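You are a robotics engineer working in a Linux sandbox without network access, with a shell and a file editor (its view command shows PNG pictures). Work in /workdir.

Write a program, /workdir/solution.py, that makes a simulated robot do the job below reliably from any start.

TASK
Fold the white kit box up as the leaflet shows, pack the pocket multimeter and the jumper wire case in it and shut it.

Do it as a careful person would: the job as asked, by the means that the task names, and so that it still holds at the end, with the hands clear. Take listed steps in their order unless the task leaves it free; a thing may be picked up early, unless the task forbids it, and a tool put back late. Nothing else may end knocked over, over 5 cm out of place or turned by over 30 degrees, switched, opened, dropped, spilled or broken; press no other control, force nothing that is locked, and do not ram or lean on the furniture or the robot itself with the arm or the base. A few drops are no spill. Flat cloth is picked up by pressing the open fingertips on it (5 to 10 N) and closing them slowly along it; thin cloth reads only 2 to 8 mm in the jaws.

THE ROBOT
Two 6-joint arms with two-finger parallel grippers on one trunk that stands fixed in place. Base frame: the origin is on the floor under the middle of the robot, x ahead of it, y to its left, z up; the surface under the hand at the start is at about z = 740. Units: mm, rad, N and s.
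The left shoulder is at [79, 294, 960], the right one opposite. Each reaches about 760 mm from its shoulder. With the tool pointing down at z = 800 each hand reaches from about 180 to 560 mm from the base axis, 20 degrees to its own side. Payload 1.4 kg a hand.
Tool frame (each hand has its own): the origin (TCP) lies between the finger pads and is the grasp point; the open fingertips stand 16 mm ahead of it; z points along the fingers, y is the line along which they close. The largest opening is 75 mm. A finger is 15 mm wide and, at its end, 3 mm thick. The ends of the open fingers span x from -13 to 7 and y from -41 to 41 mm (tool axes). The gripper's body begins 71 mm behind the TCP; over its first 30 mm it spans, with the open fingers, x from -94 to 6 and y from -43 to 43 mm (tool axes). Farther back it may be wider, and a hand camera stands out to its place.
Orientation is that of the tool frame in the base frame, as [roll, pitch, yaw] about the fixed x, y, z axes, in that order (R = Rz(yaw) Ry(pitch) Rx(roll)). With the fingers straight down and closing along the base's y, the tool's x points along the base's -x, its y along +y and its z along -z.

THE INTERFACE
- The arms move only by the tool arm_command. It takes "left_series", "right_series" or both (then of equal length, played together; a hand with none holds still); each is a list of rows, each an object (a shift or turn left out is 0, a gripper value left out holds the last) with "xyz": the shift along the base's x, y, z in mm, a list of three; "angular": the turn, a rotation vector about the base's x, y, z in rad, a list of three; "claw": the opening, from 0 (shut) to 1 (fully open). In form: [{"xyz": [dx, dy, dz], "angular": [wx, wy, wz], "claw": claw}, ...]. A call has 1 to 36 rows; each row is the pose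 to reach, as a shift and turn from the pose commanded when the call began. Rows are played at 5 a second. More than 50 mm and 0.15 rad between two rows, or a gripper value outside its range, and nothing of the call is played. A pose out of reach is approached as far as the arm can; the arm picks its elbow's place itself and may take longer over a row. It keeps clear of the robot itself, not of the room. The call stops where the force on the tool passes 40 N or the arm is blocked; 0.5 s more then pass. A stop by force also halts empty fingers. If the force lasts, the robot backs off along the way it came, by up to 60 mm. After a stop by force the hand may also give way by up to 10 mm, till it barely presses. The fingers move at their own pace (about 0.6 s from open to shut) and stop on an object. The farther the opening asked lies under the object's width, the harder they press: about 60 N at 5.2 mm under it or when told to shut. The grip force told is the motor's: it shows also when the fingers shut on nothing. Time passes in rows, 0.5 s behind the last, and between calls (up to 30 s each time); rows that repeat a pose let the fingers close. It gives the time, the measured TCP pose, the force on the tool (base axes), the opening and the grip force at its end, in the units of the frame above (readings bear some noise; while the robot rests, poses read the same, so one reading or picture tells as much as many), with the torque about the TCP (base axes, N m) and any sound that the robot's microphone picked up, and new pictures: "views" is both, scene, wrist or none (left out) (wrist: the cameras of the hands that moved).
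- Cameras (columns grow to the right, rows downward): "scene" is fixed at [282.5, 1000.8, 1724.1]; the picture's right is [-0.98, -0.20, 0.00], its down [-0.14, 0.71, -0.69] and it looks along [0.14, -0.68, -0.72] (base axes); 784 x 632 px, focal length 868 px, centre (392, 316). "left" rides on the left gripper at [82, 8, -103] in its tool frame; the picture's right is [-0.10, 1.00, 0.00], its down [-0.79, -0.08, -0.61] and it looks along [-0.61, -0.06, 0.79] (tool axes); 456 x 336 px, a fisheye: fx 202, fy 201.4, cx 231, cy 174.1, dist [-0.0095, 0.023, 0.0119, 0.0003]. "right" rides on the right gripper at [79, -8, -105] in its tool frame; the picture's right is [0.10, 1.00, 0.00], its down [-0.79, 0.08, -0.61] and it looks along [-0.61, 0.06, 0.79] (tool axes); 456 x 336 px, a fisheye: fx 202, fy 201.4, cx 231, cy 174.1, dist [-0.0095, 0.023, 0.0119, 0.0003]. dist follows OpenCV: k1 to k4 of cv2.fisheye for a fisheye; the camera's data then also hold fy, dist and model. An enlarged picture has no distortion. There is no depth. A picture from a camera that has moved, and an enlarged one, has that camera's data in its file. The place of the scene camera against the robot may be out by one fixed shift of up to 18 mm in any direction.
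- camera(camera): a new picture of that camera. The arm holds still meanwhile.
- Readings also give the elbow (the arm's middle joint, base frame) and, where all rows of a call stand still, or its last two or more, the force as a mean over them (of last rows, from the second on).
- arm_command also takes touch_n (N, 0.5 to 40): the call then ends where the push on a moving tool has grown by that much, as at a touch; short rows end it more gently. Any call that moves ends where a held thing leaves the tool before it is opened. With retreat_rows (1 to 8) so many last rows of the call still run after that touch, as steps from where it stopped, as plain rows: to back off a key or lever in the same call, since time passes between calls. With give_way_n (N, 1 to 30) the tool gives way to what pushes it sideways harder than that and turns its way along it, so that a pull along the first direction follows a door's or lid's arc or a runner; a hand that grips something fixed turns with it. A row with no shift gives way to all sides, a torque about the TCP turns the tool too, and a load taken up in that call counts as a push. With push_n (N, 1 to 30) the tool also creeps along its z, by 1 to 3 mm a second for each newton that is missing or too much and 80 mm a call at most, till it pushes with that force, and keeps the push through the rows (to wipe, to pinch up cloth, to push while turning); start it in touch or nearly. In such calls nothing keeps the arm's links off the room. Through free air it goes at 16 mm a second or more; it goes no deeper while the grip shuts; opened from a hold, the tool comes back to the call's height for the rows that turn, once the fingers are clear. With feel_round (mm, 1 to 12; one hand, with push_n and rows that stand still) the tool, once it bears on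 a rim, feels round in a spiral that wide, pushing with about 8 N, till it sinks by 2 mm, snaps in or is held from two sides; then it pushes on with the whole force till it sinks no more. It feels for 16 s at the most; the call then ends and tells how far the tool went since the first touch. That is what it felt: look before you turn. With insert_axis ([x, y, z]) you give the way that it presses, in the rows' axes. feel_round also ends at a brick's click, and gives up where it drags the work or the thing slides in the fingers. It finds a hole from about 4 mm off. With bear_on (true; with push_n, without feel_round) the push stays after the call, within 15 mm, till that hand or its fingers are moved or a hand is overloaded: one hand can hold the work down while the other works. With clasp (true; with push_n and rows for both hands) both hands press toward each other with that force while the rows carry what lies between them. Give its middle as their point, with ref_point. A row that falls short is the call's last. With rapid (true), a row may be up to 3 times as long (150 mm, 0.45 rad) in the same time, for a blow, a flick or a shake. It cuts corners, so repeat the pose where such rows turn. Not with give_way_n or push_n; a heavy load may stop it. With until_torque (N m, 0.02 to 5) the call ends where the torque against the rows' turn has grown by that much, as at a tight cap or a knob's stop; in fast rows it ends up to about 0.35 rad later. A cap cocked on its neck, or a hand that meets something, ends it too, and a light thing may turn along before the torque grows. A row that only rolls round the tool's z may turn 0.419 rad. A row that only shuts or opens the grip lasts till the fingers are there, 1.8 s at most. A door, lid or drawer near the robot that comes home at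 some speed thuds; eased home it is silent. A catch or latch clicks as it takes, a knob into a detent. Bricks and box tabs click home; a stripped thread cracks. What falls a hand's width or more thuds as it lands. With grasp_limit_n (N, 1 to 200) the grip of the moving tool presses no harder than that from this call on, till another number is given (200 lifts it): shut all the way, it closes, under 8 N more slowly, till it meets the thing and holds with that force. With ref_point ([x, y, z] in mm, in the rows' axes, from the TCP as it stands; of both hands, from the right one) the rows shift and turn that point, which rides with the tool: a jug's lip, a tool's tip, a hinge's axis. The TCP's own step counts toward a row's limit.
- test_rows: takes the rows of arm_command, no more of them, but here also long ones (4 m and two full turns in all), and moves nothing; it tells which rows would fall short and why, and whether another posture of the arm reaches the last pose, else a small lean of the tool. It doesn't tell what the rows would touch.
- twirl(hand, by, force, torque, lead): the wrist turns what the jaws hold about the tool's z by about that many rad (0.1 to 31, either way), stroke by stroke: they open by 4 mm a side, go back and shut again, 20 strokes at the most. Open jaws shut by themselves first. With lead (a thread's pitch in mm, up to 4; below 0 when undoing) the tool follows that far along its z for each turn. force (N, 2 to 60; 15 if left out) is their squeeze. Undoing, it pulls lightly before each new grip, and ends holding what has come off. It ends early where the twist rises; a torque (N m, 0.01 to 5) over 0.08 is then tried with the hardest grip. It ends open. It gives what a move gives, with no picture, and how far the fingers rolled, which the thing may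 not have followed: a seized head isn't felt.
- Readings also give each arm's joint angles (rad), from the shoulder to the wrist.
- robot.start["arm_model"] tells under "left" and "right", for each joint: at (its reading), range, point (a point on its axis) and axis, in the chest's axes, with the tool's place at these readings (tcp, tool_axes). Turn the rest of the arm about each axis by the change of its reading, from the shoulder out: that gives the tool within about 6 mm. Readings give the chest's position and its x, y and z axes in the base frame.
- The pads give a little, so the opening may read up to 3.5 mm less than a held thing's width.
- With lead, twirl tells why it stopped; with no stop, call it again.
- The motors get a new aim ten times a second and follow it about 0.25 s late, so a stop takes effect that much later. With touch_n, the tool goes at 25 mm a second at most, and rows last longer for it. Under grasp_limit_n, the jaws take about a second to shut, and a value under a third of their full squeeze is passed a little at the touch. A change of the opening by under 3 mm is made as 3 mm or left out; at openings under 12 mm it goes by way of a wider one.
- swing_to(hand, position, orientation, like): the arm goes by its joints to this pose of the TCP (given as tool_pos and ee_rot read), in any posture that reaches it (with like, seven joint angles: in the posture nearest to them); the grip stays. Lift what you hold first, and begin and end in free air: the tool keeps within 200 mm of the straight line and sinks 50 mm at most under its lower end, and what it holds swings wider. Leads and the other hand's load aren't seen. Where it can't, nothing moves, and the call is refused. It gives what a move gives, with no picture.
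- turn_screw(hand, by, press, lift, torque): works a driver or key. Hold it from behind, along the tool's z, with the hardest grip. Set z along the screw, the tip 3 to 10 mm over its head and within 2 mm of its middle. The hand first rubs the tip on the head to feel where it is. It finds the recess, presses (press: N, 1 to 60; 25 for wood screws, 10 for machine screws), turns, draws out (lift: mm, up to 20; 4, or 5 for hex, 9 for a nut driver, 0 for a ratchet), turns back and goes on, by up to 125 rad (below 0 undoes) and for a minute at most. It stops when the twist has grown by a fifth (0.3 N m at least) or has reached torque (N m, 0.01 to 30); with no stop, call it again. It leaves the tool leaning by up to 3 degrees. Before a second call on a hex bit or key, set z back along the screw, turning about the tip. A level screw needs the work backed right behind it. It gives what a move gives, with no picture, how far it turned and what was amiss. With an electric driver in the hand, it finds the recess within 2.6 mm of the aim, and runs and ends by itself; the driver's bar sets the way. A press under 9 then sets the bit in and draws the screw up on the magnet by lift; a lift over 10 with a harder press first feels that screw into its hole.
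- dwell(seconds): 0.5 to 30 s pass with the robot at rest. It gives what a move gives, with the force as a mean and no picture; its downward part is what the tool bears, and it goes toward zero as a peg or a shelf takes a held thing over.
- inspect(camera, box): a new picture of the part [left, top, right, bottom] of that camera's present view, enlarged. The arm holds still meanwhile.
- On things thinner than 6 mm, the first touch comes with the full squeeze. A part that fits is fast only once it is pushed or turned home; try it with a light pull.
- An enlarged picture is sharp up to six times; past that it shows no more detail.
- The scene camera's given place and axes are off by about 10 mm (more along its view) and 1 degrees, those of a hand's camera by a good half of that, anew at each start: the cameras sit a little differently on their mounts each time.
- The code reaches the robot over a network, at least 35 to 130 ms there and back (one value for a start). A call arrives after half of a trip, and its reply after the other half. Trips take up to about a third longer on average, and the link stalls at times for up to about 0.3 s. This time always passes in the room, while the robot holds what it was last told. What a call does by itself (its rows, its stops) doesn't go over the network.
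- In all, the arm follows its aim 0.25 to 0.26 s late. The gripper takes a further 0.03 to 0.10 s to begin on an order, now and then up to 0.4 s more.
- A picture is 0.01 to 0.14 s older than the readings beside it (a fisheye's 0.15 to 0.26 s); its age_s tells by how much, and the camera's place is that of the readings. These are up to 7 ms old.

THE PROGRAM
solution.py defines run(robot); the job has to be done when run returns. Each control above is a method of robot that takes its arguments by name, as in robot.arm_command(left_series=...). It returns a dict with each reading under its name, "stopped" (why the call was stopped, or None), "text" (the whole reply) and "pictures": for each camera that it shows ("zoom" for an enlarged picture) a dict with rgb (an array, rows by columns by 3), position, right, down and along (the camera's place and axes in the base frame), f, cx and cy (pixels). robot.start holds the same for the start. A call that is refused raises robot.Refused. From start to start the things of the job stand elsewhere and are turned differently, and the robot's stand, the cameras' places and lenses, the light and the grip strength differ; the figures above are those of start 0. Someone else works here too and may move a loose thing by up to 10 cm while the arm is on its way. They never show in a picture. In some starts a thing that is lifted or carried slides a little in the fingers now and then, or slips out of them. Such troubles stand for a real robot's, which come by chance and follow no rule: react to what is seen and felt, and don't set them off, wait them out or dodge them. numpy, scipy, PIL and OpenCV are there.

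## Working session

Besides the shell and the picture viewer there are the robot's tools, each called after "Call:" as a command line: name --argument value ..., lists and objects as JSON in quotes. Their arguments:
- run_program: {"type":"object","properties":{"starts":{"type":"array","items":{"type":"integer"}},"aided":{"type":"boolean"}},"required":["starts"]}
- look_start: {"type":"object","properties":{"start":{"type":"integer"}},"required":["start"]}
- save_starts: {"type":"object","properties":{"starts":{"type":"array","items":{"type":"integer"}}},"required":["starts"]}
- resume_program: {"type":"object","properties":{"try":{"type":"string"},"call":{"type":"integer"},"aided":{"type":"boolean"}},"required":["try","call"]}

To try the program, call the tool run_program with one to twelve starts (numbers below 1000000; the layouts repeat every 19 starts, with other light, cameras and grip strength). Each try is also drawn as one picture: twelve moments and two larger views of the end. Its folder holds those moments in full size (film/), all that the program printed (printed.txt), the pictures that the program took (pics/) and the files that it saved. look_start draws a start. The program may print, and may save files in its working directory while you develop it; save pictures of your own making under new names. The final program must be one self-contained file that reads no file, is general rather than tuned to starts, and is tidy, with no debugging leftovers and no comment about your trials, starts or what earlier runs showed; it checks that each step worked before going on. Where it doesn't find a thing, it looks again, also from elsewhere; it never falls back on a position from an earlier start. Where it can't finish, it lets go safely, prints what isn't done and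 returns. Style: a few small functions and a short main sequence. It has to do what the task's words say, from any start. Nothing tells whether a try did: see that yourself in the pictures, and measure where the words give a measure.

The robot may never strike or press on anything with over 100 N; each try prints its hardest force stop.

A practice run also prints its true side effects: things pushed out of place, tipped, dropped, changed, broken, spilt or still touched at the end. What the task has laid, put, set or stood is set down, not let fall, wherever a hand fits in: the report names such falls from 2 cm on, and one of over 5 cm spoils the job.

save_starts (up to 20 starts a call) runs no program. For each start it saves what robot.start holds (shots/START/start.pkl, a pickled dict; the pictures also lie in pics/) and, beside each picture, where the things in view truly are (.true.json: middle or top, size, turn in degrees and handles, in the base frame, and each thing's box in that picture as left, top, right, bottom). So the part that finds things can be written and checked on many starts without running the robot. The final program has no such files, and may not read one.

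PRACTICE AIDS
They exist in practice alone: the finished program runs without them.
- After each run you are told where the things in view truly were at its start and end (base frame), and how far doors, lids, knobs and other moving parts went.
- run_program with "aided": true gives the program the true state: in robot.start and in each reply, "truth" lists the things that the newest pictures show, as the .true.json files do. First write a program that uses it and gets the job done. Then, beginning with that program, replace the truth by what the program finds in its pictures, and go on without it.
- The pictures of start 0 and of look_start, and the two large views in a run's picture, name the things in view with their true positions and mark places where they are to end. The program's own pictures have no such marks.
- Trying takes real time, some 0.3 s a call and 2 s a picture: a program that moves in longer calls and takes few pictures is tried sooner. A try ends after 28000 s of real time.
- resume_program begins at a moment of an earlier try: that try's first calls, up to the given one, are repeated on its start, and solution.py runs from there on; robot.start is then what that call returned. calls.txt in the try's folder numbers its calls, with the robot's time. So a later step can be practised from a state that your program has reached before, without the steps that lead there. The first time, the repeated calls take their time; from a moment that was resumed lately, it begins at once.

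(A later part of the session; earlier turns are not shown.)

Call:
run_program --starts '[3,4,5,7,8,9,10,11,13,14,17,18]' --aided true

```text
start 3: the program ran to its end; ended at 1242 s after 694 calls; force stops 0; side effects: none; picture: runs/091_start3/film.png
truly, at the start (base frame, mm): white kit box middle [498.0, 268.0, 741.0], turned -15.0 degrees; pocket multimeter middle [415.0, -128.0, 751.0], turned -148.0 degrees; white kit box inside top [498.0, 270.0, 743.0], turned -15.0 degrees; jumper wire case middle [549.0, -12.0, 749.0], turned 157.0 degrees; white kit box left side middle [382.0, 299.0, 741.0], turned to 0.0 degrees (shut 90.0, open 0.0); white kit box left back ear middle [409.0, 400.0, 741.0], turned to 0.0 degrees (shut 90.0, open 0.0); white kit box left front ear middle [355.0, 195.0, 741.0], turned to -0.0 degrees (shut 90.0, open 0.0); white kit box back wall middle [525.0, 370.0, 741.0], turned to -0.0 degrees (shut 90.0, open 0.0); white kit box front wall middle [471.0, 166.0, 741.0], turned to -0.0 degrees (shut 90.0, open 0.0); white kit box left lid wing middle [444.0, 498.0, 741.0], turned to 0.0 degrees (shut 90.0, open 0.0); white kit box wall top middle [464.0, 140.0, 741.0], turned to -0.0 degrees (shut 90.0, open 0.0); white kit box inner wall middle [458.0, 115.0, 741.0], turned to 0.0 degrees (shut 90.0, open 0.0); white kit box lid middle [550.0, 467.0, 741.0], turned to 0.0 degrees (shut 90.0, open 0.0); white kit box right side middle [614.0, 238.0, 741.0], turned to 0.0 degrees (shut 90.0, open 0.0); white kit box right back ear middle [641.0, 339.0, 741.0], turned to 0.0 degrees (shut 90.0, open 0.0); white kit box right front ear middle [587.0, 134.0, 741.0], turned to -0.0 degrees (shut 90.0, open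 0.0)
truly, at the end (base frame, mm): white kit box middle [393.0, 48.0, 741.0], turned -9.0 degrees; pocket multimeter middle [498.0, -204.0, 751.0], turned 90.0 degrees; white kit box inside top [393.0, 50.0, 743.0], turned -9.0 degrees; jumper wire case middle [357.0, -229.0, 749.0], turned 45.0 degrees; white kit box lid flap middle [439.0, 346.0, 742.0], turned to 0.0 degrees (shut 90.0, open 0.0); white kit box left lid wing middle [316.0, 271.0, 742.0], turned to 0.1 degrees (shut 90.0, open 0.0); white kit box lid middle [424.0, 251.0, 742.0], turned to -0.0 degrees (shut 90.0, open 0.0); white kit box left back ear middle [305.0, 167.0, 765.0], turned to -17.1 degrees (shut 90.0, open 0.0)
truly, parts that move: white kit box left side turns from 90 (shut) to 0 (open) degrees: 0 at the start, 0 to 151.2 on the way, 88.1 at the end; white kit box left back ear turns from 90 (shut) to 0 (open) degrees: 0 at the start, -38.8 to 0.1 on the way, -17.1 at the end; white kit box left front ear turns from 90 (shut) to 0 (open) degrees: -0 at the start, -38.3 to 0.1 on the way, -16.6 at the end; white kit box back wall turns from 90 (shut) to 0 (open) degrees: -0 at the start, -0.9 to 0.3 on the way, 0 at the end; white kit box front wall turns from 90 (shut) to 0 (open) degrees: -0 at the start, -0.5 to 1.1 on the way, 0.2 at the end; white kit box left lid wing turns from 90 (shut) to 0 (open) degrees: 0 at the start, 0 to 0.1 on the way, 0.1 at the end; white kit box wall top turns from 90 (shut) to 0 (open) degrees: -0 at the start, -0.2 to -0 on the way, -0.2 at the end; white kit box inner wall turns from 90 (shut) to 0 (open) degrees: 0 at the start, 0 to 0.4 on the way, 0.1 at the end
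Trying again, as the right side lies too low to be taken.
Trying again, as the right side lies too low to be taken.
Trying again, as the right side lies too low to be taken.
Trying again, as the right side lies too low to be taken.
Trying again, as the right side lies too low to be taken.
Trying again, as the card does not lie flat in the jaws.
Stopped, as the right side is not in its place. Not done: folding the box up, packing it, shutting it

start 4: the program ran to its end; ended at 1762 s after 890 calls; force stops 0; side effects: none; picture: runs/091_start4/film.png
truly, at the start (base frame, mm): white kit box middle [493.0, 102.0, 741.0], turned 22.0 degrees; pocket multimeter middle [454.0, -315.0, 751.0], turned 154.0 degrees; white kit box inside top [492.0, 103.0, 743.0], turned 22.0 degrees; jumper wire case middle [720.0, -138.0, 749.0], turned 144.0 degrees; white kit box lid flap middle [381.0, 381.0, 741.0], turned to 0.0 degrees (shut 90.0, open 0.0); white kit box lid middle [417.0, 292.0, 741.0], turned to 0.0 degrees (shut 90.0, open 0.0); white kit box right lid wing middle [518.0, 336.0, 741.0], turned to 0.0 degrees (shut 90.0, open 0.0); white kit box left lid wing middle [313.0, 255.0, 741.0], turned to 0.0 degrees (shut 90.0, open 0.0); white kit box back wall middle [454.0, 200.0, 741.0], turned to -0.0 degrees (shut 90.0, open 0.0); white kit box right back ear middle [565.0, 243.0, 741.0], turned to 0.0 degrees (shut 90.0, open 0.0); white kit box left back ear middle [342.0, 155.0, 741.0], turned to 0.0 degrees (shut 90.0, open 0.0)
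truly, at the end (base frame, mm): white kit box middle [382.0, 52.0, 741.0], turned -3.0 degrees; pocket multimeter middle [424.0, 48.0, 754.0], turned 177.0 degrees; white kit box inside top [382.0, 54.0, 743.0], turned -3.0 degrees; jumper wire case middle [720.0, -138.0, 749.0], turned 144.0 degrees; white kit box lid flap middle [396.0, 316.0, 836.0], turned to 74.8 degrees (shut 90.0, open 0.0); white kit box left lid wing middle [304.0, 249.0, 805.0], turned to 102.5 degrees (shut 90.0, open 0.0); white kit box lid middle [393.0, 248.0, 787.0], turned to 3.2 degrees (shut 90.0, open 0.0); white kit box right lid wing middle [481.0, 239.0, 805.0], turned to 101.4 degrees (shut 90.0, open 0.0); white kit box left back ear middle [316.0, 135.0, 765.0], turned to 86.9 degrees (shut 90.0, open 0.0); white kit box back wall middle [388.0, 156.0, 749.0], turned to 19.7 degrees (shut 90.0, open 0.0)
truly, parts that move: white kit box lid flap turns from 90 (shut) to 0 (open) degrees: 0 at the start, 0 to 126.8 on the way, 74.8 at the end; white kit box lid turns from 90 (shut) to 0 (open) degrees: 0 at the start, -2.5 to 16 on the way, 3.2 at the end; white kit box right lid wing turns from 90 (shut) to 0 (open) degrees: 0 at the start, 0 to 172 on the way, 101.4 at the end; white kit box left lid wing turns from 90 (shut) to 0 (open) degrees: 0 at the start, 0 to 172 on the way, 102.5 at the end; white kit box back wall turns from 90 (shut) to 0 (open) degrees: -0 at the start, -0.8 to 51.9 on the way, 19.7 at the end; white kit box right back ear turns from 90 (shut) to 0 (open) degrees: 0 at the start, -77.4 to 148.6 on the way, 87.6 at the end; white kit box left back ear turns from 90 (shut) to 0 (open) degrees: 0 at the start, -33.1 to 149.2 on the way, 86.9 at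 the end; white kit box left side turns from 90 (shut) to 0 (open) degrees: 0 at the start, 0 to 149.6 on the way, 88.9 at the end
Trying again, as the jumper wire case is not where it was.
Trying again, as the jumper wire case is not where it was.
Trying again, as the jumper wire case is not where it was.
Trying again, as the jumper wire case is not where it was.
Trying again, as the jumper wire case is not where it was.
Trying again, as the jumper wire case is not where it was.
Stopped, as the jumper wire case is not in its place. Not done: packing it, shutting it

start 5: the program ran to its end; ended at 1660 s after 862 calls; force stops 0; side effects: none; picture: runs/091_start5/film.png
truly, at the start (base frame, mm): white kit box middle [305.0, 24.0, 741.0], turned 3.0 degrees; pocket multimeter middle [419.0, -316.0, 751.0], turned -54.0 degrees; white kit box inside top [305.0, 26.0, 743.0], turned 3.0 degrees; jumper wire case middle [489.0, -167.0, 749.0], turned -86.0 degrees; white kit box inner wall middle [312.0, -134.0, 741.0], turned to 0.0 degrees (shut 90.0, open 0.0); white kit box back wall middle [300.0, 129.0, 741.0], turned to -0.0 degrees (shut 90.0, open 0.0); white kit box left side middle [185.0, 19.0, 741.0], turned to 0.0 degrees (shut 90.0, open 0.0); white kit box left back ear middle [181.0, 123.0, 741.0], turned to 0.0 degrees (shut 90.0, open 0.0); white kit box wall top middle [311.0, -108.0, 741.0], turned to -0.0 degrees (shut 90.0, open 0.0); white kit box front wall middle [310.0, -81.0, 741.0], turned to -0.0 degrees (shut 90.0, open 0.0); white kit box right side middle [425.0, 30.0, 741.0], turned to 0.0 degrees (shut 90.0, open 0.0); white kit box left front ear middle [190.0, -89.0, 741.0], turned to -0.0 degrees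 (shut 90.0, open 0.0); white kit box right back ear middle [420.0, 134.0, 741.0], turned to 0.0 degrees (shut 90.0, open 0.0); white kit box lid middle [296.0, 229.0, 741.0], turned to 0.0 degrees (shut 90.0, open 0.0); white kit box left lid wing middle [186.0, 227.0, 741.0], turned to 0.0 degrees (shut 90.0, open 0.0); white kit box right front ear middle [430.0, -78.0, 741.0], turned to -0.0 degrees (shut 90.0, open 0.0)
truly, at the end (base frame, mm): white kit box back wall middle [375.0, 130.0, 765.0], turned to 87.5 degrees (shut 90.0, open 0.0)
truly, parts that move: white kit box inner wall turns from 90 (shut) to 0 (open) degrees: 0 at the start, -0.2 to 132.3 on the way, 101.8 at the end; white kit box back wall turns from 90 (shut) to 0 (open) degrees: -0 at the start, -0.8 to 90.5 on the way, 87.5 at the end; white kit box left side turns from 90 (shut) to 0 (open) degrees: 0 at the start, 0 to 149.4 on the way, 90.6 at the end; white kit box left back ear turns from 90 (shut) to 0 (open) degrees: 0 at the start, -32.4 to 149.3 on the way, 89.4 at the end; white kit box wall top turns from 90 (shut) to 0 (open) degrees: -0 at the start, -1.6 to 80.3 on the way, 77.1 at the end; white kit box front wall turns from 90 (shut) to 0 (open) degrees: -0 at the start, -0.3 to 90.6 on the way, 89.6 at the end; white kit box right side turns from 90 (shut) to 0 (open) degrees: 0 at the start, 0 to 150.2 on the way, 89.6 at the end; white kit box left front ear turns from 90 (shut) to 0 (open) degrees: -0 at the start, -31.9 to 149.2 on the way, 89.6 at the end
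Trying again, as the right lid wing lies too low to be taken.
Trying again, as the card does not lie flat in the jaws.
The box is folded up, packed and shut.

start 7: the program ran to its end; ended at 1646 s after 842 calls; force stops 2, the hardest at 40 N; side effects: none; picture: runs/091_start7/film.png
truly, at the start (base frame, mm): white kit box middle [277.0, 149.0, 741.0], turned 8.0 degrees; pocket multimeter middle [248.0, -201.0, 751.0], turned -151.0 degrees; white kit box inside top [276.0, 151.0, 743.0], turned 8.0 degrees; jumper wire case middle [556.0, -142.0, 749.0], turned 11.0 degrees; white kit box right side middle [396.0, 167.0, 741.0], turned to 0.0 degrees (shut 90.0, open 0.0); white kit box right back ear middle [380.0, 270.0, 741.0], turned to 0.0 degrees (shut 90.0, open 0.0); white kit box back wall middle [262.0, 254.0, 741.0], turned to -0.0 degrees (shut 90.0, open 0.0); white kit box right lid wing middle [356.0, 371.0, 741.0], turned to 0.0 degrees (shut 90.0, open 0.0); white kit box front wall middle [292.0, 45.0, 741.0], turned to -0.0 degrees (shut 90.0, open 0.0); white kit box lid middle [247.0, 353.0, 741.0], turned to 0.0 degrees (shut 90.0, open 0.0); white kit box right front ear middle [411.0, 60.0, 741.0], turned to -0.0 degrees (shut 90.0, open 0.0); white kit box left side middle [158.0, 132.0, 741.0], turned to 0.0 degrees (shut 90.0, open 0.0); white kit box left back ear middle [143.0, 236.0, 741.0], turned to 0.0 degrees (shut 90.0, open 0.0); white kit box wall top middle [296.0, 19.0, 741.0], turned to -0.0 degrees (shut 90.0, open 0.0); white kit box inner wall middle [299.0, -7.0, 741.0], turned to 0.0 degrees (shut 90.0, open 0.0); white kit box left lid wing middle [138.0, 340.0, 741.0], turned to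 0.0 degrees (shut 90.0, open 0.0)
truly, at the end (base frame, mm): 
truly, parts that move: white kit box right side turns from 90 (shut) to 0 (open) degrees: 0 at the start, 0 to 152.1 on the way, 89.6 at the end; white kit box right back ear turns from 90 (shut) to 0 (open) degrees: 0 at the start, -42 to 149 on the way, 89.4 at the end; white kit box back wall turns from 90 (shut) to 0 (open) degrees: -0 at the start, -0.9 to 90.6 on the way, 87.5 at the end; white kit box right lid wing turns from 90 (shut) to 0 (open) degrees: 0 at the start, 0 to 172 on the way, 102.6 at the end; white kit box front wall turns from 90 (shut) to 0 (open) degrees: -0 at the start, -0.2 to 90.7 on the way, 89.6 at the end; white kit box lid turns from 90 (shut) to 0 (open) degrees: 0 at the start, -1.5 to 94.9 on the way, 94.4 at the end; white kit box right front ear turns from 90 (shut) to 0 (open) degrees: -0 at the start, -41.6 to 148.8 on the way, 89.6 at the end; white kit box left side turns from 90 (shut) to 0 (open) degrees: 0 at the start, 0 to 159.8 on the way, 91.3 at the end
Trying again, as the jumper wire case is not where it was.
Trying again, as the jumper wire case is not where it was.
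Trying again, as the jaws missed the jumper wire case.
The box is folded up, packed and shut.

start 8: the program ran to its end; ended at 1629 s after 846 calls; force stops 0; side effects: none; picture: runs/091_start8/film.png
truly, at the start (base frame, mm): white kit box middle [370.0, 169.0, 741.0], turned -31.0 degrees; pocket multimeter middle [262.0, -174.0, 751.0], turned -84.0 degrees; white kit box inside top [370.0, 170.0, 743.0], turned -31.0 degrees; jumper wire case middle [541.0, -139.0, 749.0], turned 62.0 degrees; white kit box left side middle [267.0, 231.0, 741.0], turned to 0.0 degrees (shut 90.0, open 0.0); white kit box back wall middle [424.0, 259.0, 741.0], turned to -0.0 degrees (shut 90.0, open 0.0); white kit box front wall middle [315.0, 79.0, 741.0], turned to -0.0 degrees (shut 90.0, open 0.0); white kit box left back ear middle [321.0, 320.0, 741.0], turned to 0.0 degrees (shut 90.0, open 0.0); white kit box wall top middle [301.0, 56.0, 741.0], turned to -0.0 degrees (shut 90.0, open 0.0); white kit box left front ear middle [211.0, 139.0, 741.0], turned to -0.0 degrees (shut 90.0, open 0.0); white kit box right side middle [472.0, 107.0, 741.0], turned to 0.0 degrees (shut 90.0, open 0.0); white kit box inner wall middle [288.0, 33.0, 741.0], turned to 0.0 degrees (shut 90.0, open 0.0); white kit box right back ear middle [526.0, 196.0, 741.0], turned to 0.0 degrees (shut 90.0, open 0.0); white kit box right front ear middle [417.0, 15.0, 741.0], turned to -0.0 degrees (shut 90.0, open 0.0); white kit box lid middle [476.0, 345.0, 741.0], turned to 0.0 degrees (shut 90.0, open 0.0); white kit box left lid wing middle [383.0, 404.0, 741.0], turned to 0.0 degrees (shut 90.0, open 0.0)
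truly, at the end (base frame, mm): white kit box back wall middle [370.0, 131.0, 765.0], turned to 87.4 degrees (shut 90.0, open 0.0)
truly, parts that move: white kit box left side turns from 90 (shut) to 0 (open) degrees: 0 at the start, 0 to 153.5 on the way, 90.4 at the end; white kit box back wall turns from 90 (shut) to 0 (open) degrees: -0 at the start, -0.7 to 90.5 on the way, 87.4 at the end; white kit box front wall turns from 90 (shut) to 0 (open) degrees: -0 at the start, -2.7 to 90.6 on the way, 89.5 at the end; white kit box left back ear turns from 90 (shut) to 0 (open) degrees: 0 at the start, -46.7 to 149.1 on the way, 89.4 at the end; white kit box wall top turns from 90 (shut) to 0 (open) degrees: -0 at the start, -0.3 to 84.4 on the way, 81 at the end; white kit box left front ear turns from 90 (shut) to 0 (open) degrees: -0 at the start, -46.2 to 149.4 on the way, 89.6 at the end; white kit box right side turns from 90 (shut) to 0 (open) degrees: 0 at the start, 0 to 152 on the way, 89.9 at the end; white kit box inner wall turns from 90 (shut) to 0 (open) degrees: 0 at the start, 0 to 136.7 on the way, 98 at the end
Trying again, as the card does not lie flat in the jaws.
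Trying again, as the jumper wire case is not where it was.
Trying again, as the jumper wire case is not where it was.
The box is folded up, packed and shut.

start 9: the program ran to its end; ended at 89 s after 48 calls; force stops 0; side effects: none; picture: runs/091_start9/film.png
truly, at the start (base frame, mm): white kit box middle [429.0, -24.0, 741.0], turned -28.0 degrees; pocket multimeter middle [461.0, -344.0, 751.0], turned -59.0 degrees; white kit box inside top [430.0, -22.0, 743.0], turned -28.0 degrees; jumper wire case middle [648.0, -174.0, 749.0], turned 82.0 degrees; white kit box inner wall middle [354.0, -164.0, 741.0], turned to 0.0 degrees (shut 90.0, open 0.0); white kit box wall top middle [367.0, -141.0, 741.0], turned to -0.0 degrees (shut 90.0, open 0.0); white kit box right front ear middle [484.0, -175.0, 741.0], turned to -0.0 degrees (shut 90.0, open 0.0); white kit box front wall middle [379.0, -117.0, 741.0], turned to -0.0 degrees (shut 90.0, open 0.0); white kit box left front ear middle [272.0, -62.0, 741.0], turned to -0.0 degrees (shut 90.0, open 0.0); white kit box left lid wing middle [429.0, 212.0, 741.0], turned to 0.0 degrees (shut 90.0, open 0.0); white kit box right side middle [535.0, -80.0, 741.0], turned to 0.0 degrees (shut 90.0, open 0.0); white kit box left back ear middle [372.0, 125.0, 741.0], turned to 0.0 degrees (shut 90.0, open 0.0); white kit box left side middle [323.0, 33.0, 741.0], turned to 0.0 degrees (shut 90.0, open 0.0); white kit box lid flap middle [570.0, 242.0, 741.0], turned to 0.0 degrees (shut 90.0, open 0.0); white kit box lid middle [525.0, 157.0, 741.0], turned to 0.0 degrees (shut 90.0, open 0.0); white kit box back wall middle [478.0, 69.0, 741.0], turned to -0.0 degrees (shut 90.0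, open 0.0)
truly, at the end (base frame, mm): white kit box middle [429.0, -24.0, 741.0], turned -28.0 degrees; pocket multimeter middle [461.0, -344.0, 751.0], turned -59.0 degrees; white kit box inside top [430.0, -22.0, 743.0], turned -28.0 degrees; jumper wire case middle [648.0, -174.0, 749.0], turned 82.0 degrees; white kit box left lid wing middle [429.0, 212.0, 741.0], turned to 0.0 degrees (shut 90.0, open 0.0); white kit box inner wall middle [354.0, -164.0, 741.0], turned to 0.0 degrees (shut 90.0, open 0.0)
truly, parts that move: white kit box inner wall turns from 90 (shut) to 0 (open) degrees: 0 at the start, 0 to 0 on the way, 0 at the end; white kit box wall top turns from 90 (shut) to 0 (open) degrees: -0 at the start, -0 to -0 on the way, -0 at the end; white kit box right front ear turns from 90 (shut) to 0 (open) degrees: -0 at the start, -0 to -0 on the way, -0 at the end; white kit box front wall turns from 90 (shut) to 0 (open) degrees: -0 at the start, -0 to -0 on the way, -0 at the end; white kit box left front ear turns from 90 (shut) to 0 (open) degrees: -0 at the start, -0 to -0 on the way, -0 at the end; white kit box left lid wing turns from 90 (shut) to 0 (open) degrees: 0 at the start, 0 to 0 on the way, 0 at the end; white kit box right side turns from 90 (shut) to 0 (open) degrees: 0 at the start, 0 to 0 on the way, 0 at the end; white kit box left back ear turns from 90 (shut) to 0 (open) degrees: 0 at the start, 0 to 0 on the way, 0 at the end
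Stopped, as the jumper wire case is not to be seen. Not done: finding the things, folding the box up, packing it, shutting it

start 10: the program ran to its end; ended at 1659 s after 820 calls; force stops 1, the hardest at 40 N; side effects: none; picture: runs/091_start10/film.png
truly, at the start (base frame, mm): white kit box middle [316.0, 71.0, 741.0], turned 11.0 degrees; pocket multimeter middle [384.0, -183.0, 751.0], turned -14.0 degrees; white kit box inside top [316.0, 72.0, 743.0], turned 11.0 degrees; jumper wire case middle [508.0, -180.0, 749.0], turned -176.0 degrees; white kit box left side middle [198.0, 48.0, 741.0], turned to 0.0 degrees (shut 90.0, open 0.0); white kit box front wall middle [336.0, -33.0, 741.0], turned to -0.0 degrees (shut 90.0, open 0.0); white kit box back wall middle [296.0, 174.0, 741.0], turned to -0.0 degrees (shut 90.0, open 0.0); white kit box left front ear middle [219.0, -58.0, 741.0], turned to -0.0 degrees (shut 90.0, open 0.0); white kit box left back ear middle [179.0, 151.0, 741.0], turned to 0.0 degrees (shut 90.0, open 0.0); white kit box wall top middle [341.0, -59.0, 741.0], turned to -0.0 degrees (shut 90.0, open 0.0); white kit box inner wall middle [346.0, -85.0, 741.0], turned to 0.0 degrees (shut 90.0, open 0.0); white kit box right side middle [434.0, 93.0, 741.0], turned to 0.0 degrees (shut 90.0, open 0.0); white kit box right front ear middle [455.0, -12.0, 741.0], turned to -0.0 degrees (shut 90.0, open 0.0); white kit box right back ear middle [414.0, 196.0, 741.0], turned to 0.0 degrees (shut 90.0, open 0.0); white kit box lid middle [277.0, 272.0, 741.0], turned to 0.0 degrees (shut 90.0, open 0.0); white kit box left lid wing middle [168.0, 254.0, 741.0], turned to 0.0 degrees (shut 90.0,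 open 0.0)
truly, at the end (base frame, mm): white kit box middle [383.0, 50.0, 741.0], turned -1.0 degrees; white kit box inside top [383.0, 51.0, 743.0], turned -1.0 degrees; white kit box back wall middle [385.0, 132.0, 765.0], turned to 87.5 degrees (shut 90.0, open 0.0)
truly, parts that move: white kit box left side turns from 90 (shut) to 0 (open) degrees: 0 at the start, 0 to 151.4 on the way, 89.6 at the end; white kit box front wall turns from 90 (shut) to 0 (open) degrees: -0 at the start, -0.3 to 90.6 on the way, 89.5 at the end; white kit box back wall turns from 90 (shut) to 0 (open) degrees: -0 at the start, -0.3 to 90.5 on the way, 87.5 at the end; white kit box left front ear turns from 90 (shut) to 0 (open) degrees: -0 at the start, -39 to 148.9 on the way, 89.6 at the end; white kit box left back ear turns from 90 (shut) to 0 (open) degrees: 0 at the start, -39.5 to 148.4 on the way, 89.4 at the end; white kit box wall top turns from 90 (shut) to 0 (open) degrees: -0 at the start, -1.7 to 80.2 on the way, 77.3 at the end; white kit box inner wall turns from 90 (shut) to 0 (open) degrees: 0 at the start, -0.7 to 135.6 on the way, 101.6 at the end; white kit box right side turns from 90 (shut) to 0 (open) degrees: 0 at the start, 0 to 151.5 on the way, 89.8 at the end
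Trying again, as the card does not lie flat in the jaws.
Trying again, as the jaws missed the jumper wire case.
The box is folded up, packed and shut.

start 11: the program ran to its end; ended at 1901 s after 1046 calls; force stops 2, the hardest at 40 N; side effects: none; picture: runs/091_start11/film.png
truly, at the start (base frame, mm): white kit box middle [464.0, 100.0, 741.0], turned 12.0 degrees; pocket multimeter middle [320.0, -214.0, 751.0], turned 155.0 degrees; white kit box inside top [464.0, 102.0, 743.0], turned 12.0 degrees; jumper wire case middle [519.0, -261.0, 749.0], turned -142.0 degrees; white kit box left back ear middle [326.0, 178.0, 741.0], turned to 0.0 degrees (shut 90.0, open 0.0); white kit box left side middle [347.0, 76.0, 741.0], turned to 0.0 degrees (shut 90.0, open 0.0); white kit box left lid wing middle [314.0, 282.0, 741.0], turned to 0.0 degrees (shut 90.0, open 0.0); white kit box back wall middle [443.0, 203.0, 741.0], turned to -0.0 degrees (shut 90.0, open 0.0); white kit box left front ear middle [368.0, -30.0, 741.0], turned to -0.0 degrees (shut 90.0, open 0.0); white kit box lid middle [423.0, 301.0, 741.0], turned to 0.0 degrees (shut 90.0, open 0.0); white kit box front wall middle [485.0, -3.0, 741.0], turned to -0.0 degrees (shut 90.0, open 0.0); white kit box wall top middle [491.0, -30.0, 741.0], turned to -0.0 degrees (shut 90.0, open 0.0); white kit box right back ear middle [561.0, 227.0, 741.0], turned to 0.0 degrees (shut 90.0, open 0.0); white kit box inner wall middle [496.0, -55.0, 741.0], turned to 0.0 degrees (shut 90.0, open 0.0); white kit box right side middle [582.0, 124.0, 741.0], turned to 0.0 degrees (shut 90.0, open 0.0); white kit box lid flap middle [403.0, 394.0, 741.0], turned to 0.0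 degrees (shut 90.0, open 0.0)
truly, at the end (base frame, mm): white kit box middle [374.0, 39.0, 741.0], turned -4.0 degrees; white kit box back wall middle [380.0, 122.0, 765.0], turned to 87.4 degrees (shut 90.0, open 0.0)
truly, parts that move: white kit box left back ear turns from 90 (shut) to 0 (open) degrees: 0 at the start, -38.2 to 149.9 on the way, 89.4 at the end; white kit box left side turns from 90 (shut) to 0 (open) degrees: 0 at the start, 0 to 151 on the way, 89.6 at the end; white kit box left lid wing turns from 90 (shut) to 0 (open) degrees: 0 at the start, 0 to 172 on the way, 102 at the end; white kit box back wall turns from 90 (shut) to 0 (open) degrees: -0 at the start, -2.7 to 90.5 on the way, 87.4 at the end; white kit box left front ear turns from 90 (shut) to 0 (open) degrees: -0 at the start, -37.7 to 149.3 on the way, 89.6 at the end; white kit box lid turns from 90 (shut) to 0 (open) degrees: 0 at the start, -3 to 94.8 on the way, 93.6 at the end; white kit box front wall turns from 90 (shut) to 0 (open) degrees: -0 at the start, -0.2 to 90.6 on the way, 89.4 at the end; white kit box wall top turns from 90 (shut) to 0 (open) degrees: -0 at the start, -0 to 90.6 on the way, 86.3 at the end
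Trying again, as the card does not lie flat in the jaws.
The box is folded up, packed and shut.

start 13: the program ran to its end; ended at 1872 s after 987 calls; force stops 0; side effects: none; picture: runs/091_start13/film.png
truly, at the start (base frame, mm): white kit box middle [428.0, 15.0, 741.0], turned -30.0 degrees; pocket multimeter middle [447.0, -311.0, 751.0], turned 134.0 degrees; white kit box inside top [429.0, 17.0, 743.0], turned -30.0 degrees; jumper wire case middle [578.0, -216.0, 749.0], turned 90.0 degrees; white kit box left side middle [324.0, 75.0, 741.0], turned to 0.0 degrees (shut 90.0, open 0.0); white kit box left front ear middle [270.0, -18.0, 741.0], turned to -0.0 degrees (shut 90.0, open 0.0); white kit box left back ear middle [376.0, 166.0, 741.0], turned to 0.0 degrees (shut 90.0, open 0.0); white kit box front wall middle [375.0, -76.0, 741.0], turned to -0.0 degrees (shut 90.0, open 0.0); white kit box wall top middle [362.0, -99.0, 741.0], turned to -0.0 degrees (shut 90.0, open 0.0); white kit box inner wall middle [349.0, -122.0, 741.0], turned to 0.0 degrees (shut 90.0, open 0.0); white kit box back wall middle [480.0, 107.0, 741.0], turned to -0.0 degrees (shut 90.0, open 0.0); white kit box left lid wing middle [436.0, 251.0, 741.0], turned to 0.0 degrees (shut 90.0, open 0.0); white kit box right side middle [532.0, -44.0, 741.0], turned to 0.0 degrees (shut 90.0, open 0.0); white kit box right front ear middle [479.0, -138.0, 741.0], turned to -0.0 degrees (shut 90.0, open 0.0); white kit box lid middle [530.0, 193.0, 741.0], turned to 0.0 degrees (shut 90.0, open 0.0); white kit box right back ear middle [584.0, 46.0, 741.0], turned to 0.0 degrees (shut 90.0, open 0.0)
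truly, at the end (base frame, mm): white kit box middle [371.0, 41.0, 741.0], turned -3.0 degrees; white kit box left back ear middle [305.0, 123.0, 765.0], turned to 89.4 degrees (shut 90.0, open 0.0); white kit box back wall middle [376.0, 123.0, 765.0], turned to 87.4 degrees (shut 90.0, open 0.0)
truly, parts that move: white kit box left side turns from 90 (shut) to 0 (open) degrees: 0 at the start, 0 to 151.4 on the way, 89.5 at the end; white kit box left front ear turns from 90 (shut) to 0 (open) degrees: -0 at the start, -39.1 to 149.6 on the way, 89.6 at the end; white kit box left back ear turns from 90 (shut) to 0 (open) degrees: 0 at the start, -39.5 to 149.5 on the way, 89.4 at the end; white kit box front wall turns from 90 (shut) to 0 (open) degrees: -0 at the start, -0.3 to 90.7 on the way, 89.5 at the end; white kit box wall top turns from 90 (shut) to 0 (open) degrees: -0 at the start, -1.7 to 82.3 on the way, 78.8 at the end; white kit box inner wall turns from 90 (shut) to 0 (open) degrees: 0 at the start, 0 to 134.8 on the way, 100.2 at the end; white kit box back wall turns from 90 (shut) to 0 (open) degrees: -0 at the start, -1 to 90.6 on the way, 87.4 at the end; white kit box left lid wing turns from 90 (shut) to 0 (open) degrees: 0 at the start, 0 to 172 on the way, 102.3 at the end
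Trying again, as the right side lies too low to be taken.
The box is folded up, packed and shut.

start 14: the program ran to its end; ended at 2118 s after 1556 calls; force stops 2, the hardest at 40 N; side effects: none; picture: runs/091_start14/film.png
truly, at the start (base frame, mm): white kit box middle [322.0, 163.0, 741.0], turned 22.0 degrees; pocket multimeter middle [340.0, -173.0, 751.0], turned 18.0 degrees; white kit box inside top [322.0, 165.0, 743.0], turned 22.0 degrees; jumper wire case middle [517.0, -74.0, 749.0], turned -178.0 degrees; white kit box back wall middle [282.0, 261.0, 741.0], turned to -0.0 degrees (shut 90.0, open 0.0); white kit box right back ear middle [393.0, 306.0, 741.0], turned to 0.0 degrees (shut 90.0, open 0.0); white kit box right side middle [433.0, 209.0, 741.0], turned to 0.0 degrees (shut 90.0, open 0.0); white kit box lid middle [244.0, 353.0, 741.0], turned to 0.0 degrees (shut 90.0, open 0.0); white kit box left back ear middle [172.0, 214.0, 741.0], turned to 0.0 degrees (shut 90.0, open 0.0); white kit box left side middle [211.0, 117.0, 741.0], turned to 0.0 degrees (shut 90.0, open 0.0); white kit box right lid wing middle [344.0, 398.0, 741.0], turned to 0.0 degrees (shut 90.0, open 0.0); white kit box front wall middle [363.0, 66.0, 741.0], turned to -0.0 degrees (shut 90.0, open 0.0); white kit box right front ear middle [474.0, 110.0, 741.0], turned to -0.0 degrees (shut 90.0, open 0.0); white kit box left lid wing middle [141.0, 314.0, 741.0], turned to 0.0 degrees (shut 90.0, open 0.0); white kit box wall top middle [373.0, 41.0, 741.0], turned to -0.0 degrees (shut 90.0, open 0.0); leaflet middle [614.0, 230.0, 873.0], turned -97.0 degrees
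truly, at the end (base frame, mm): white kit box middle [369.0, 70.0, 741.0], turned 7.0 degrees; pocket multimeter middle [323.0, -218.0, 751.0], turned -44.0 degrees; white kit box inside top [369.0, 72.0, 743.0], turned 7.0 degrees; jumper wire case middle [399.0, -282.0, 749.0], turned -43.0 degrees; white kit box lid flap middle [333.0, 369.0, 742.0], turned to 0.0 degrees (shut 90.0, open 0.0); white kit box lid middle [345.0, 274.0, 742.0], turned to -0.0 degrees (shut 90.0, open 0.0); white kit box left lid wing middle [235.0, 264.0, 742.0], turned to 0.0 degrees (shut 90.0, open 0.0); white kit box right lid wing middle [454.0, 290.0, 742.0], turned to -0.0 degrees (shut 90.0, open 0.0); white kit box left back ear middle [244.0, 155.0, 765.0], turned to -40.2 degrees (shut 90.0, open 0.0); white kit box back wall middle [356.0, 175.0, 742.0], turned to 0.0 degrees (shut 90.0, open 0.0); white kit box right back ear middle [469.0, 182.0, 765.0], turned to -38.5 degrees (shut 90.0, open 0.0); leaflet middle [614.0, 230.0, 873.0], turned -97.0 degrees
truly, parts that move: white kit box back wall turns from 90 (shut) to 0 (open) degrees: -0 at the start, -1.2 to 2.5 on the way, 0 at the end; white kit box right back ear turns from 90 (shut) to 0 (open) degrees: 0 at the start, -73.7 to 0.1 on the way, -38.5 at the end; white kit box right side turns from 90 (shut) to 0 (open) degrees: 0 at the start, 0 to 159.3 on the way, 90.5 at the end; white kit box lid turns from 90 (shut) to 0 (open) degrees: 0 at the start, -0.4 to 0.1 on the way, -0 at the end; white kit box left back ear turns from 90 (shut) to 0 (open) degrees: 0 at the start, -75.5 to 0.1 on the way, -40.2 at the end; white kit box left side turns from 90 (shut) to 0 (open) degrees: 0 at the start, 0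 to 159.9 on the way, 89.7 at the end; white kit box right lid wing turns from 90 (shut) to 0 (open) degrees: 0 at the start, 0 to 0 on the way, -0 at the end; white kit box front wall turns from 90 (shut) to 0 (open) degrees: -0 at the start, -1.3 to 90.6 on the way, 89.4 at the end
Trying again, as the pocket multimeter slipped out.
Trying again, as the left side lies too low to be taken.
Stopped, as the front wall is not in its place. Not done: folding the box up, packing it, shutting it

start 17: the program ran to its end; ended at 1826 s after 904 calls; force stops 5, the hardest at 42 N; side effects: none; picture: runs/091_start17/film.png
truly, at the start (base frame, mm): white kit box middle [331.0, 142.0, 741.0], turned 9.0 degrees; pocket multimeter middle [457.0, -237.0, 751.0], turned 149.0 degrees; white kit box inside top [331.0, 144.0, 743.0], turned 9.0 degrees; jumper wire case middle [509.0, -82.0, 749.0], turned -50.0 degrees; white kit box front wall middle [348.0, 38.0, 741.0], turned to -0.0 degrees (shut 90.0, open 0.0); white kit box wall top middle [352.0, 12.0, 741.0], turned to -0.0 degrees (shut 90.0, open 0.0); white kit box left side middle [213.0, 123.0, 741.0], turned to 0.0 degrees (shut 90.0, open 0.0); white kit box inner wall middle [357.0, -14.0, 741.0], turned to 0.0 degrees (shut 90.0, open 0.0); white kit box left front ear middle [230.0, 17.0, 741.0], turned to -0.0 degrees (shut 90.0, open 0.0); white kit box right side middle [450.0, 161.0, 741.0], turned to 0.0 degrees (shut 90.0, open 0.0); white kit box back wall middle [315.0, 246.0, 741.0], turned to -0.0 degrees (shut 90.0, open 0.0); white kit box right front ear middle [467.0, 55.0, 741.0], turned to -0.0 degrees (shut 90.0, open 0.0); white kit box left back ear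 middle [196.0, 227.0, 741.0], turned to 0.0 degrees (shut 90.0, open 0.0); white kit box right back ear middle [433.0, 265.0, 741.0], turned to 0.0 degrees (shut 90.0, open 0.0); white kit box lid middle [299.0, 345.0, 741.0], turned to 0.0 degrees (shut 90.0, open 0.0); white kit box left lid wing middle [190.0, 331.0, 741.0], turned to 0.0 degrees (shut 90.0, open 0.0)
truly, at the end (base frame, mm): white kit box middle [380.0, 47.0, 741.0], turned 8.0 degrees; pocket multimeter middle [423.0, 54.0, 754.0], turned -172.0 degrees; white kit box inside top [380.0, 49.0, 743.0], turned 8.0 degrees; jumper wire case middle [338.0, 46.0, 752.0], turned 8.0 degrees; white kit box lid flap middle [360.0, 198.0, 930.0], turned to 74.8 degrees (shut 90.0, open 0.0); white kit box lid middle [362.0, 186.0, 848.0], turned to 22.1 degrees (shut 90.0, open 0.0); white kit box left lid wing middle [266.0, 159.0, 857.0], turned to 70.7 degrees (shut 90.0, open 0.0); white kit box right lid wing middle [451.0, 183.0, 857.0], turned to 101.7 degrees (shut 90.0, open 0.0); white kit box back wall middle [367.0, 144.0, 759.0], turned to 47.2 degrees (shut 90.0, open 0.0); white kit box left back ear middle [299.0, 116.0, 766.0], turned to 87.7 degrees (shut 90.0, open 0.0)
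truly, parts that move: white kit box front wall turns from 90 (shut) to 0 (open) degrees: -0 at the start, -0.3 to 90.6 on the way, 89.7 at the end; white kit box wall top turns from 90 (shut) to 0 (open) degrees: -0 at the start, -1.6 to 80.3 on the way, 71.9 at the end; white kit box left side turns from 90 (shut) to 0 (open) degrees: 0 at the start, 0 to 150 on the way, 88.3 at the end; white kit box inner wall turns from 90 (shut) to 0 (open) degrees: 0 at the start, -0.1 to 133.7 on the way, 106.8 at the end; white kit box left front ear turns from 90 (shut) to 0 (open) degrees: -0 at the start, -34 to 149.3 on the way, 89.9 at the end; white kit box right side turns from 90 (shut) to 0 (open) degrees: 0 at the start, 0 to 151.8 on the way, 89.6 at the end; white kit box back wall turns from 90 (shut) to 0 (open) degrees: -0 at the start, -0.5 to 91.3 on the way, 47.2 at the end; white kit box right front ear turns from 90 (shut) to 0 (open) degrees: -0 at the start, -40.6 to 148.7 on the way, 89.6 at the end
Trying again, as the right lid wing lies too low to be taken.
Trying again, as the left hand is held up.
Stopped, as the box is not to be seen. Not done: shutting it

start 18: the program ran to its end; ended at 1590 s after 779 calls; force stops 0; side effects: none; picture: runs/091_start18/film.png
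truly, at the start (base frame, mm): white kit box middle [392.0, 61.0, 741.0], turned 28.0 degrees; pocket multimeter middle [352.0, -264.0, 751.0], turned -126.0 degrees; white kit box inside top [391.0, 62.0, 743.0], turned 28.0 degrees; jumper wire case middle [526.0, -334.0, 749.0], turned 82.0 degrees; white kit box right lid wing middle [391.0, 296.0, 741.0], turned to 0.0 degrees (shut 90.0, open 0.0); white kit box lid flap middle [250.0, 326.0, 741.0], turned to 0.0 degrees (shut 90.0, open 0.0); white kit box lid middle [295.0, 242.0, 741.0], turned to -0.0 degrees (shut 90.0, open 0.0); white kit box left front ear middle [336.0, -91.0, 741.0], turned to -0.0 degrees (shut 90.0, open 0.0); white kit box right back ear middle [448.0, 209.0, 741.0], turned to 0.0 degrees (shut 90.0, open 0.0); white kit box inner wall middle [466.0, -79.0, 741.0], turned to -0.0 degrees (shut 90.0, open 0.0); white kit box wall top middle [454.0, -56.0, 741.0], turned to -0.0 degrees (shut 90.0, open 0.0); white kit box back wall middle [342.0, 154.0, 741.0], turned to -0.0 degrees (shut 90.0, open 0.0); white kit box front wall middle [441.0, -32.0, 741.0], turned to -0.0 degrees (shut 90.0, open 0.0); white kit box left side middle [285.0, 4.0, 741.0], turned to 0.0 degrees (shut 90.0, open 0.0); white kit box left lid wing middle [197.0, 193.0, 741.0], turned to 0.0 degrees (shut 90.0, open 0.0); white kit box right side middle [498.0, 117.0, 741.0], turned to 0.0 degrees (shut 90.0, open 0.0)
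truly, at the end (base frame, mm): white kit box middle [384.0, 46.0, 741.0], turned -1.0 degrees; white kit box inside top [384.0, 47.0, 743.0], turned -1.0 degrees; white kit box back wall middle [386.0, 128.0, 765.0], turned to 87.4 degrees (shut 90.0, open 0.0)
truly, parts that move: white kit box right lid wing turns from 90 (shut) to 0 (open) degrees: 0 at the start, 0 to 172 on the way, 101.8 at the end; white kit box lid flap turns from 90 (shut) to 0 (open) degrees: 0 at the start, 0 to 126.7 on the way, 86.6 at the end; white kit box lid turns from 90 (shut) to 0 (open) degrees: -0 at the start, -1.4 to 93.8 on the way, 93 at the end; white kit box left front ear turns from 90 (shut) to 0 (open) degrees: -0 at the start, -75.1 to 149 on the way, 89.6 at the end; white kit box right back ear turns from 90 (shut) to 0 (open) degrees: 0 at the start, -30.1 to 148.9 on the way, 89.4 at the end; white kit box inner wall turns from 90 (shut) to 0 (open) degrees: -0 at the start, -0 to 130.9 on the way, 99 at the end; white kit box wall top turns from 90 (shut) to 0 (open) degrees: -0 at the start, -1.6 to 81.6 on the way, 80 at the end; white kit box back wall turns from 90 (shut) to 0 (open) degrees: -0 at the start, -0.5 to 90.5 on the way, 87.4 at the end
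The box is folded up, packed and shut.
```

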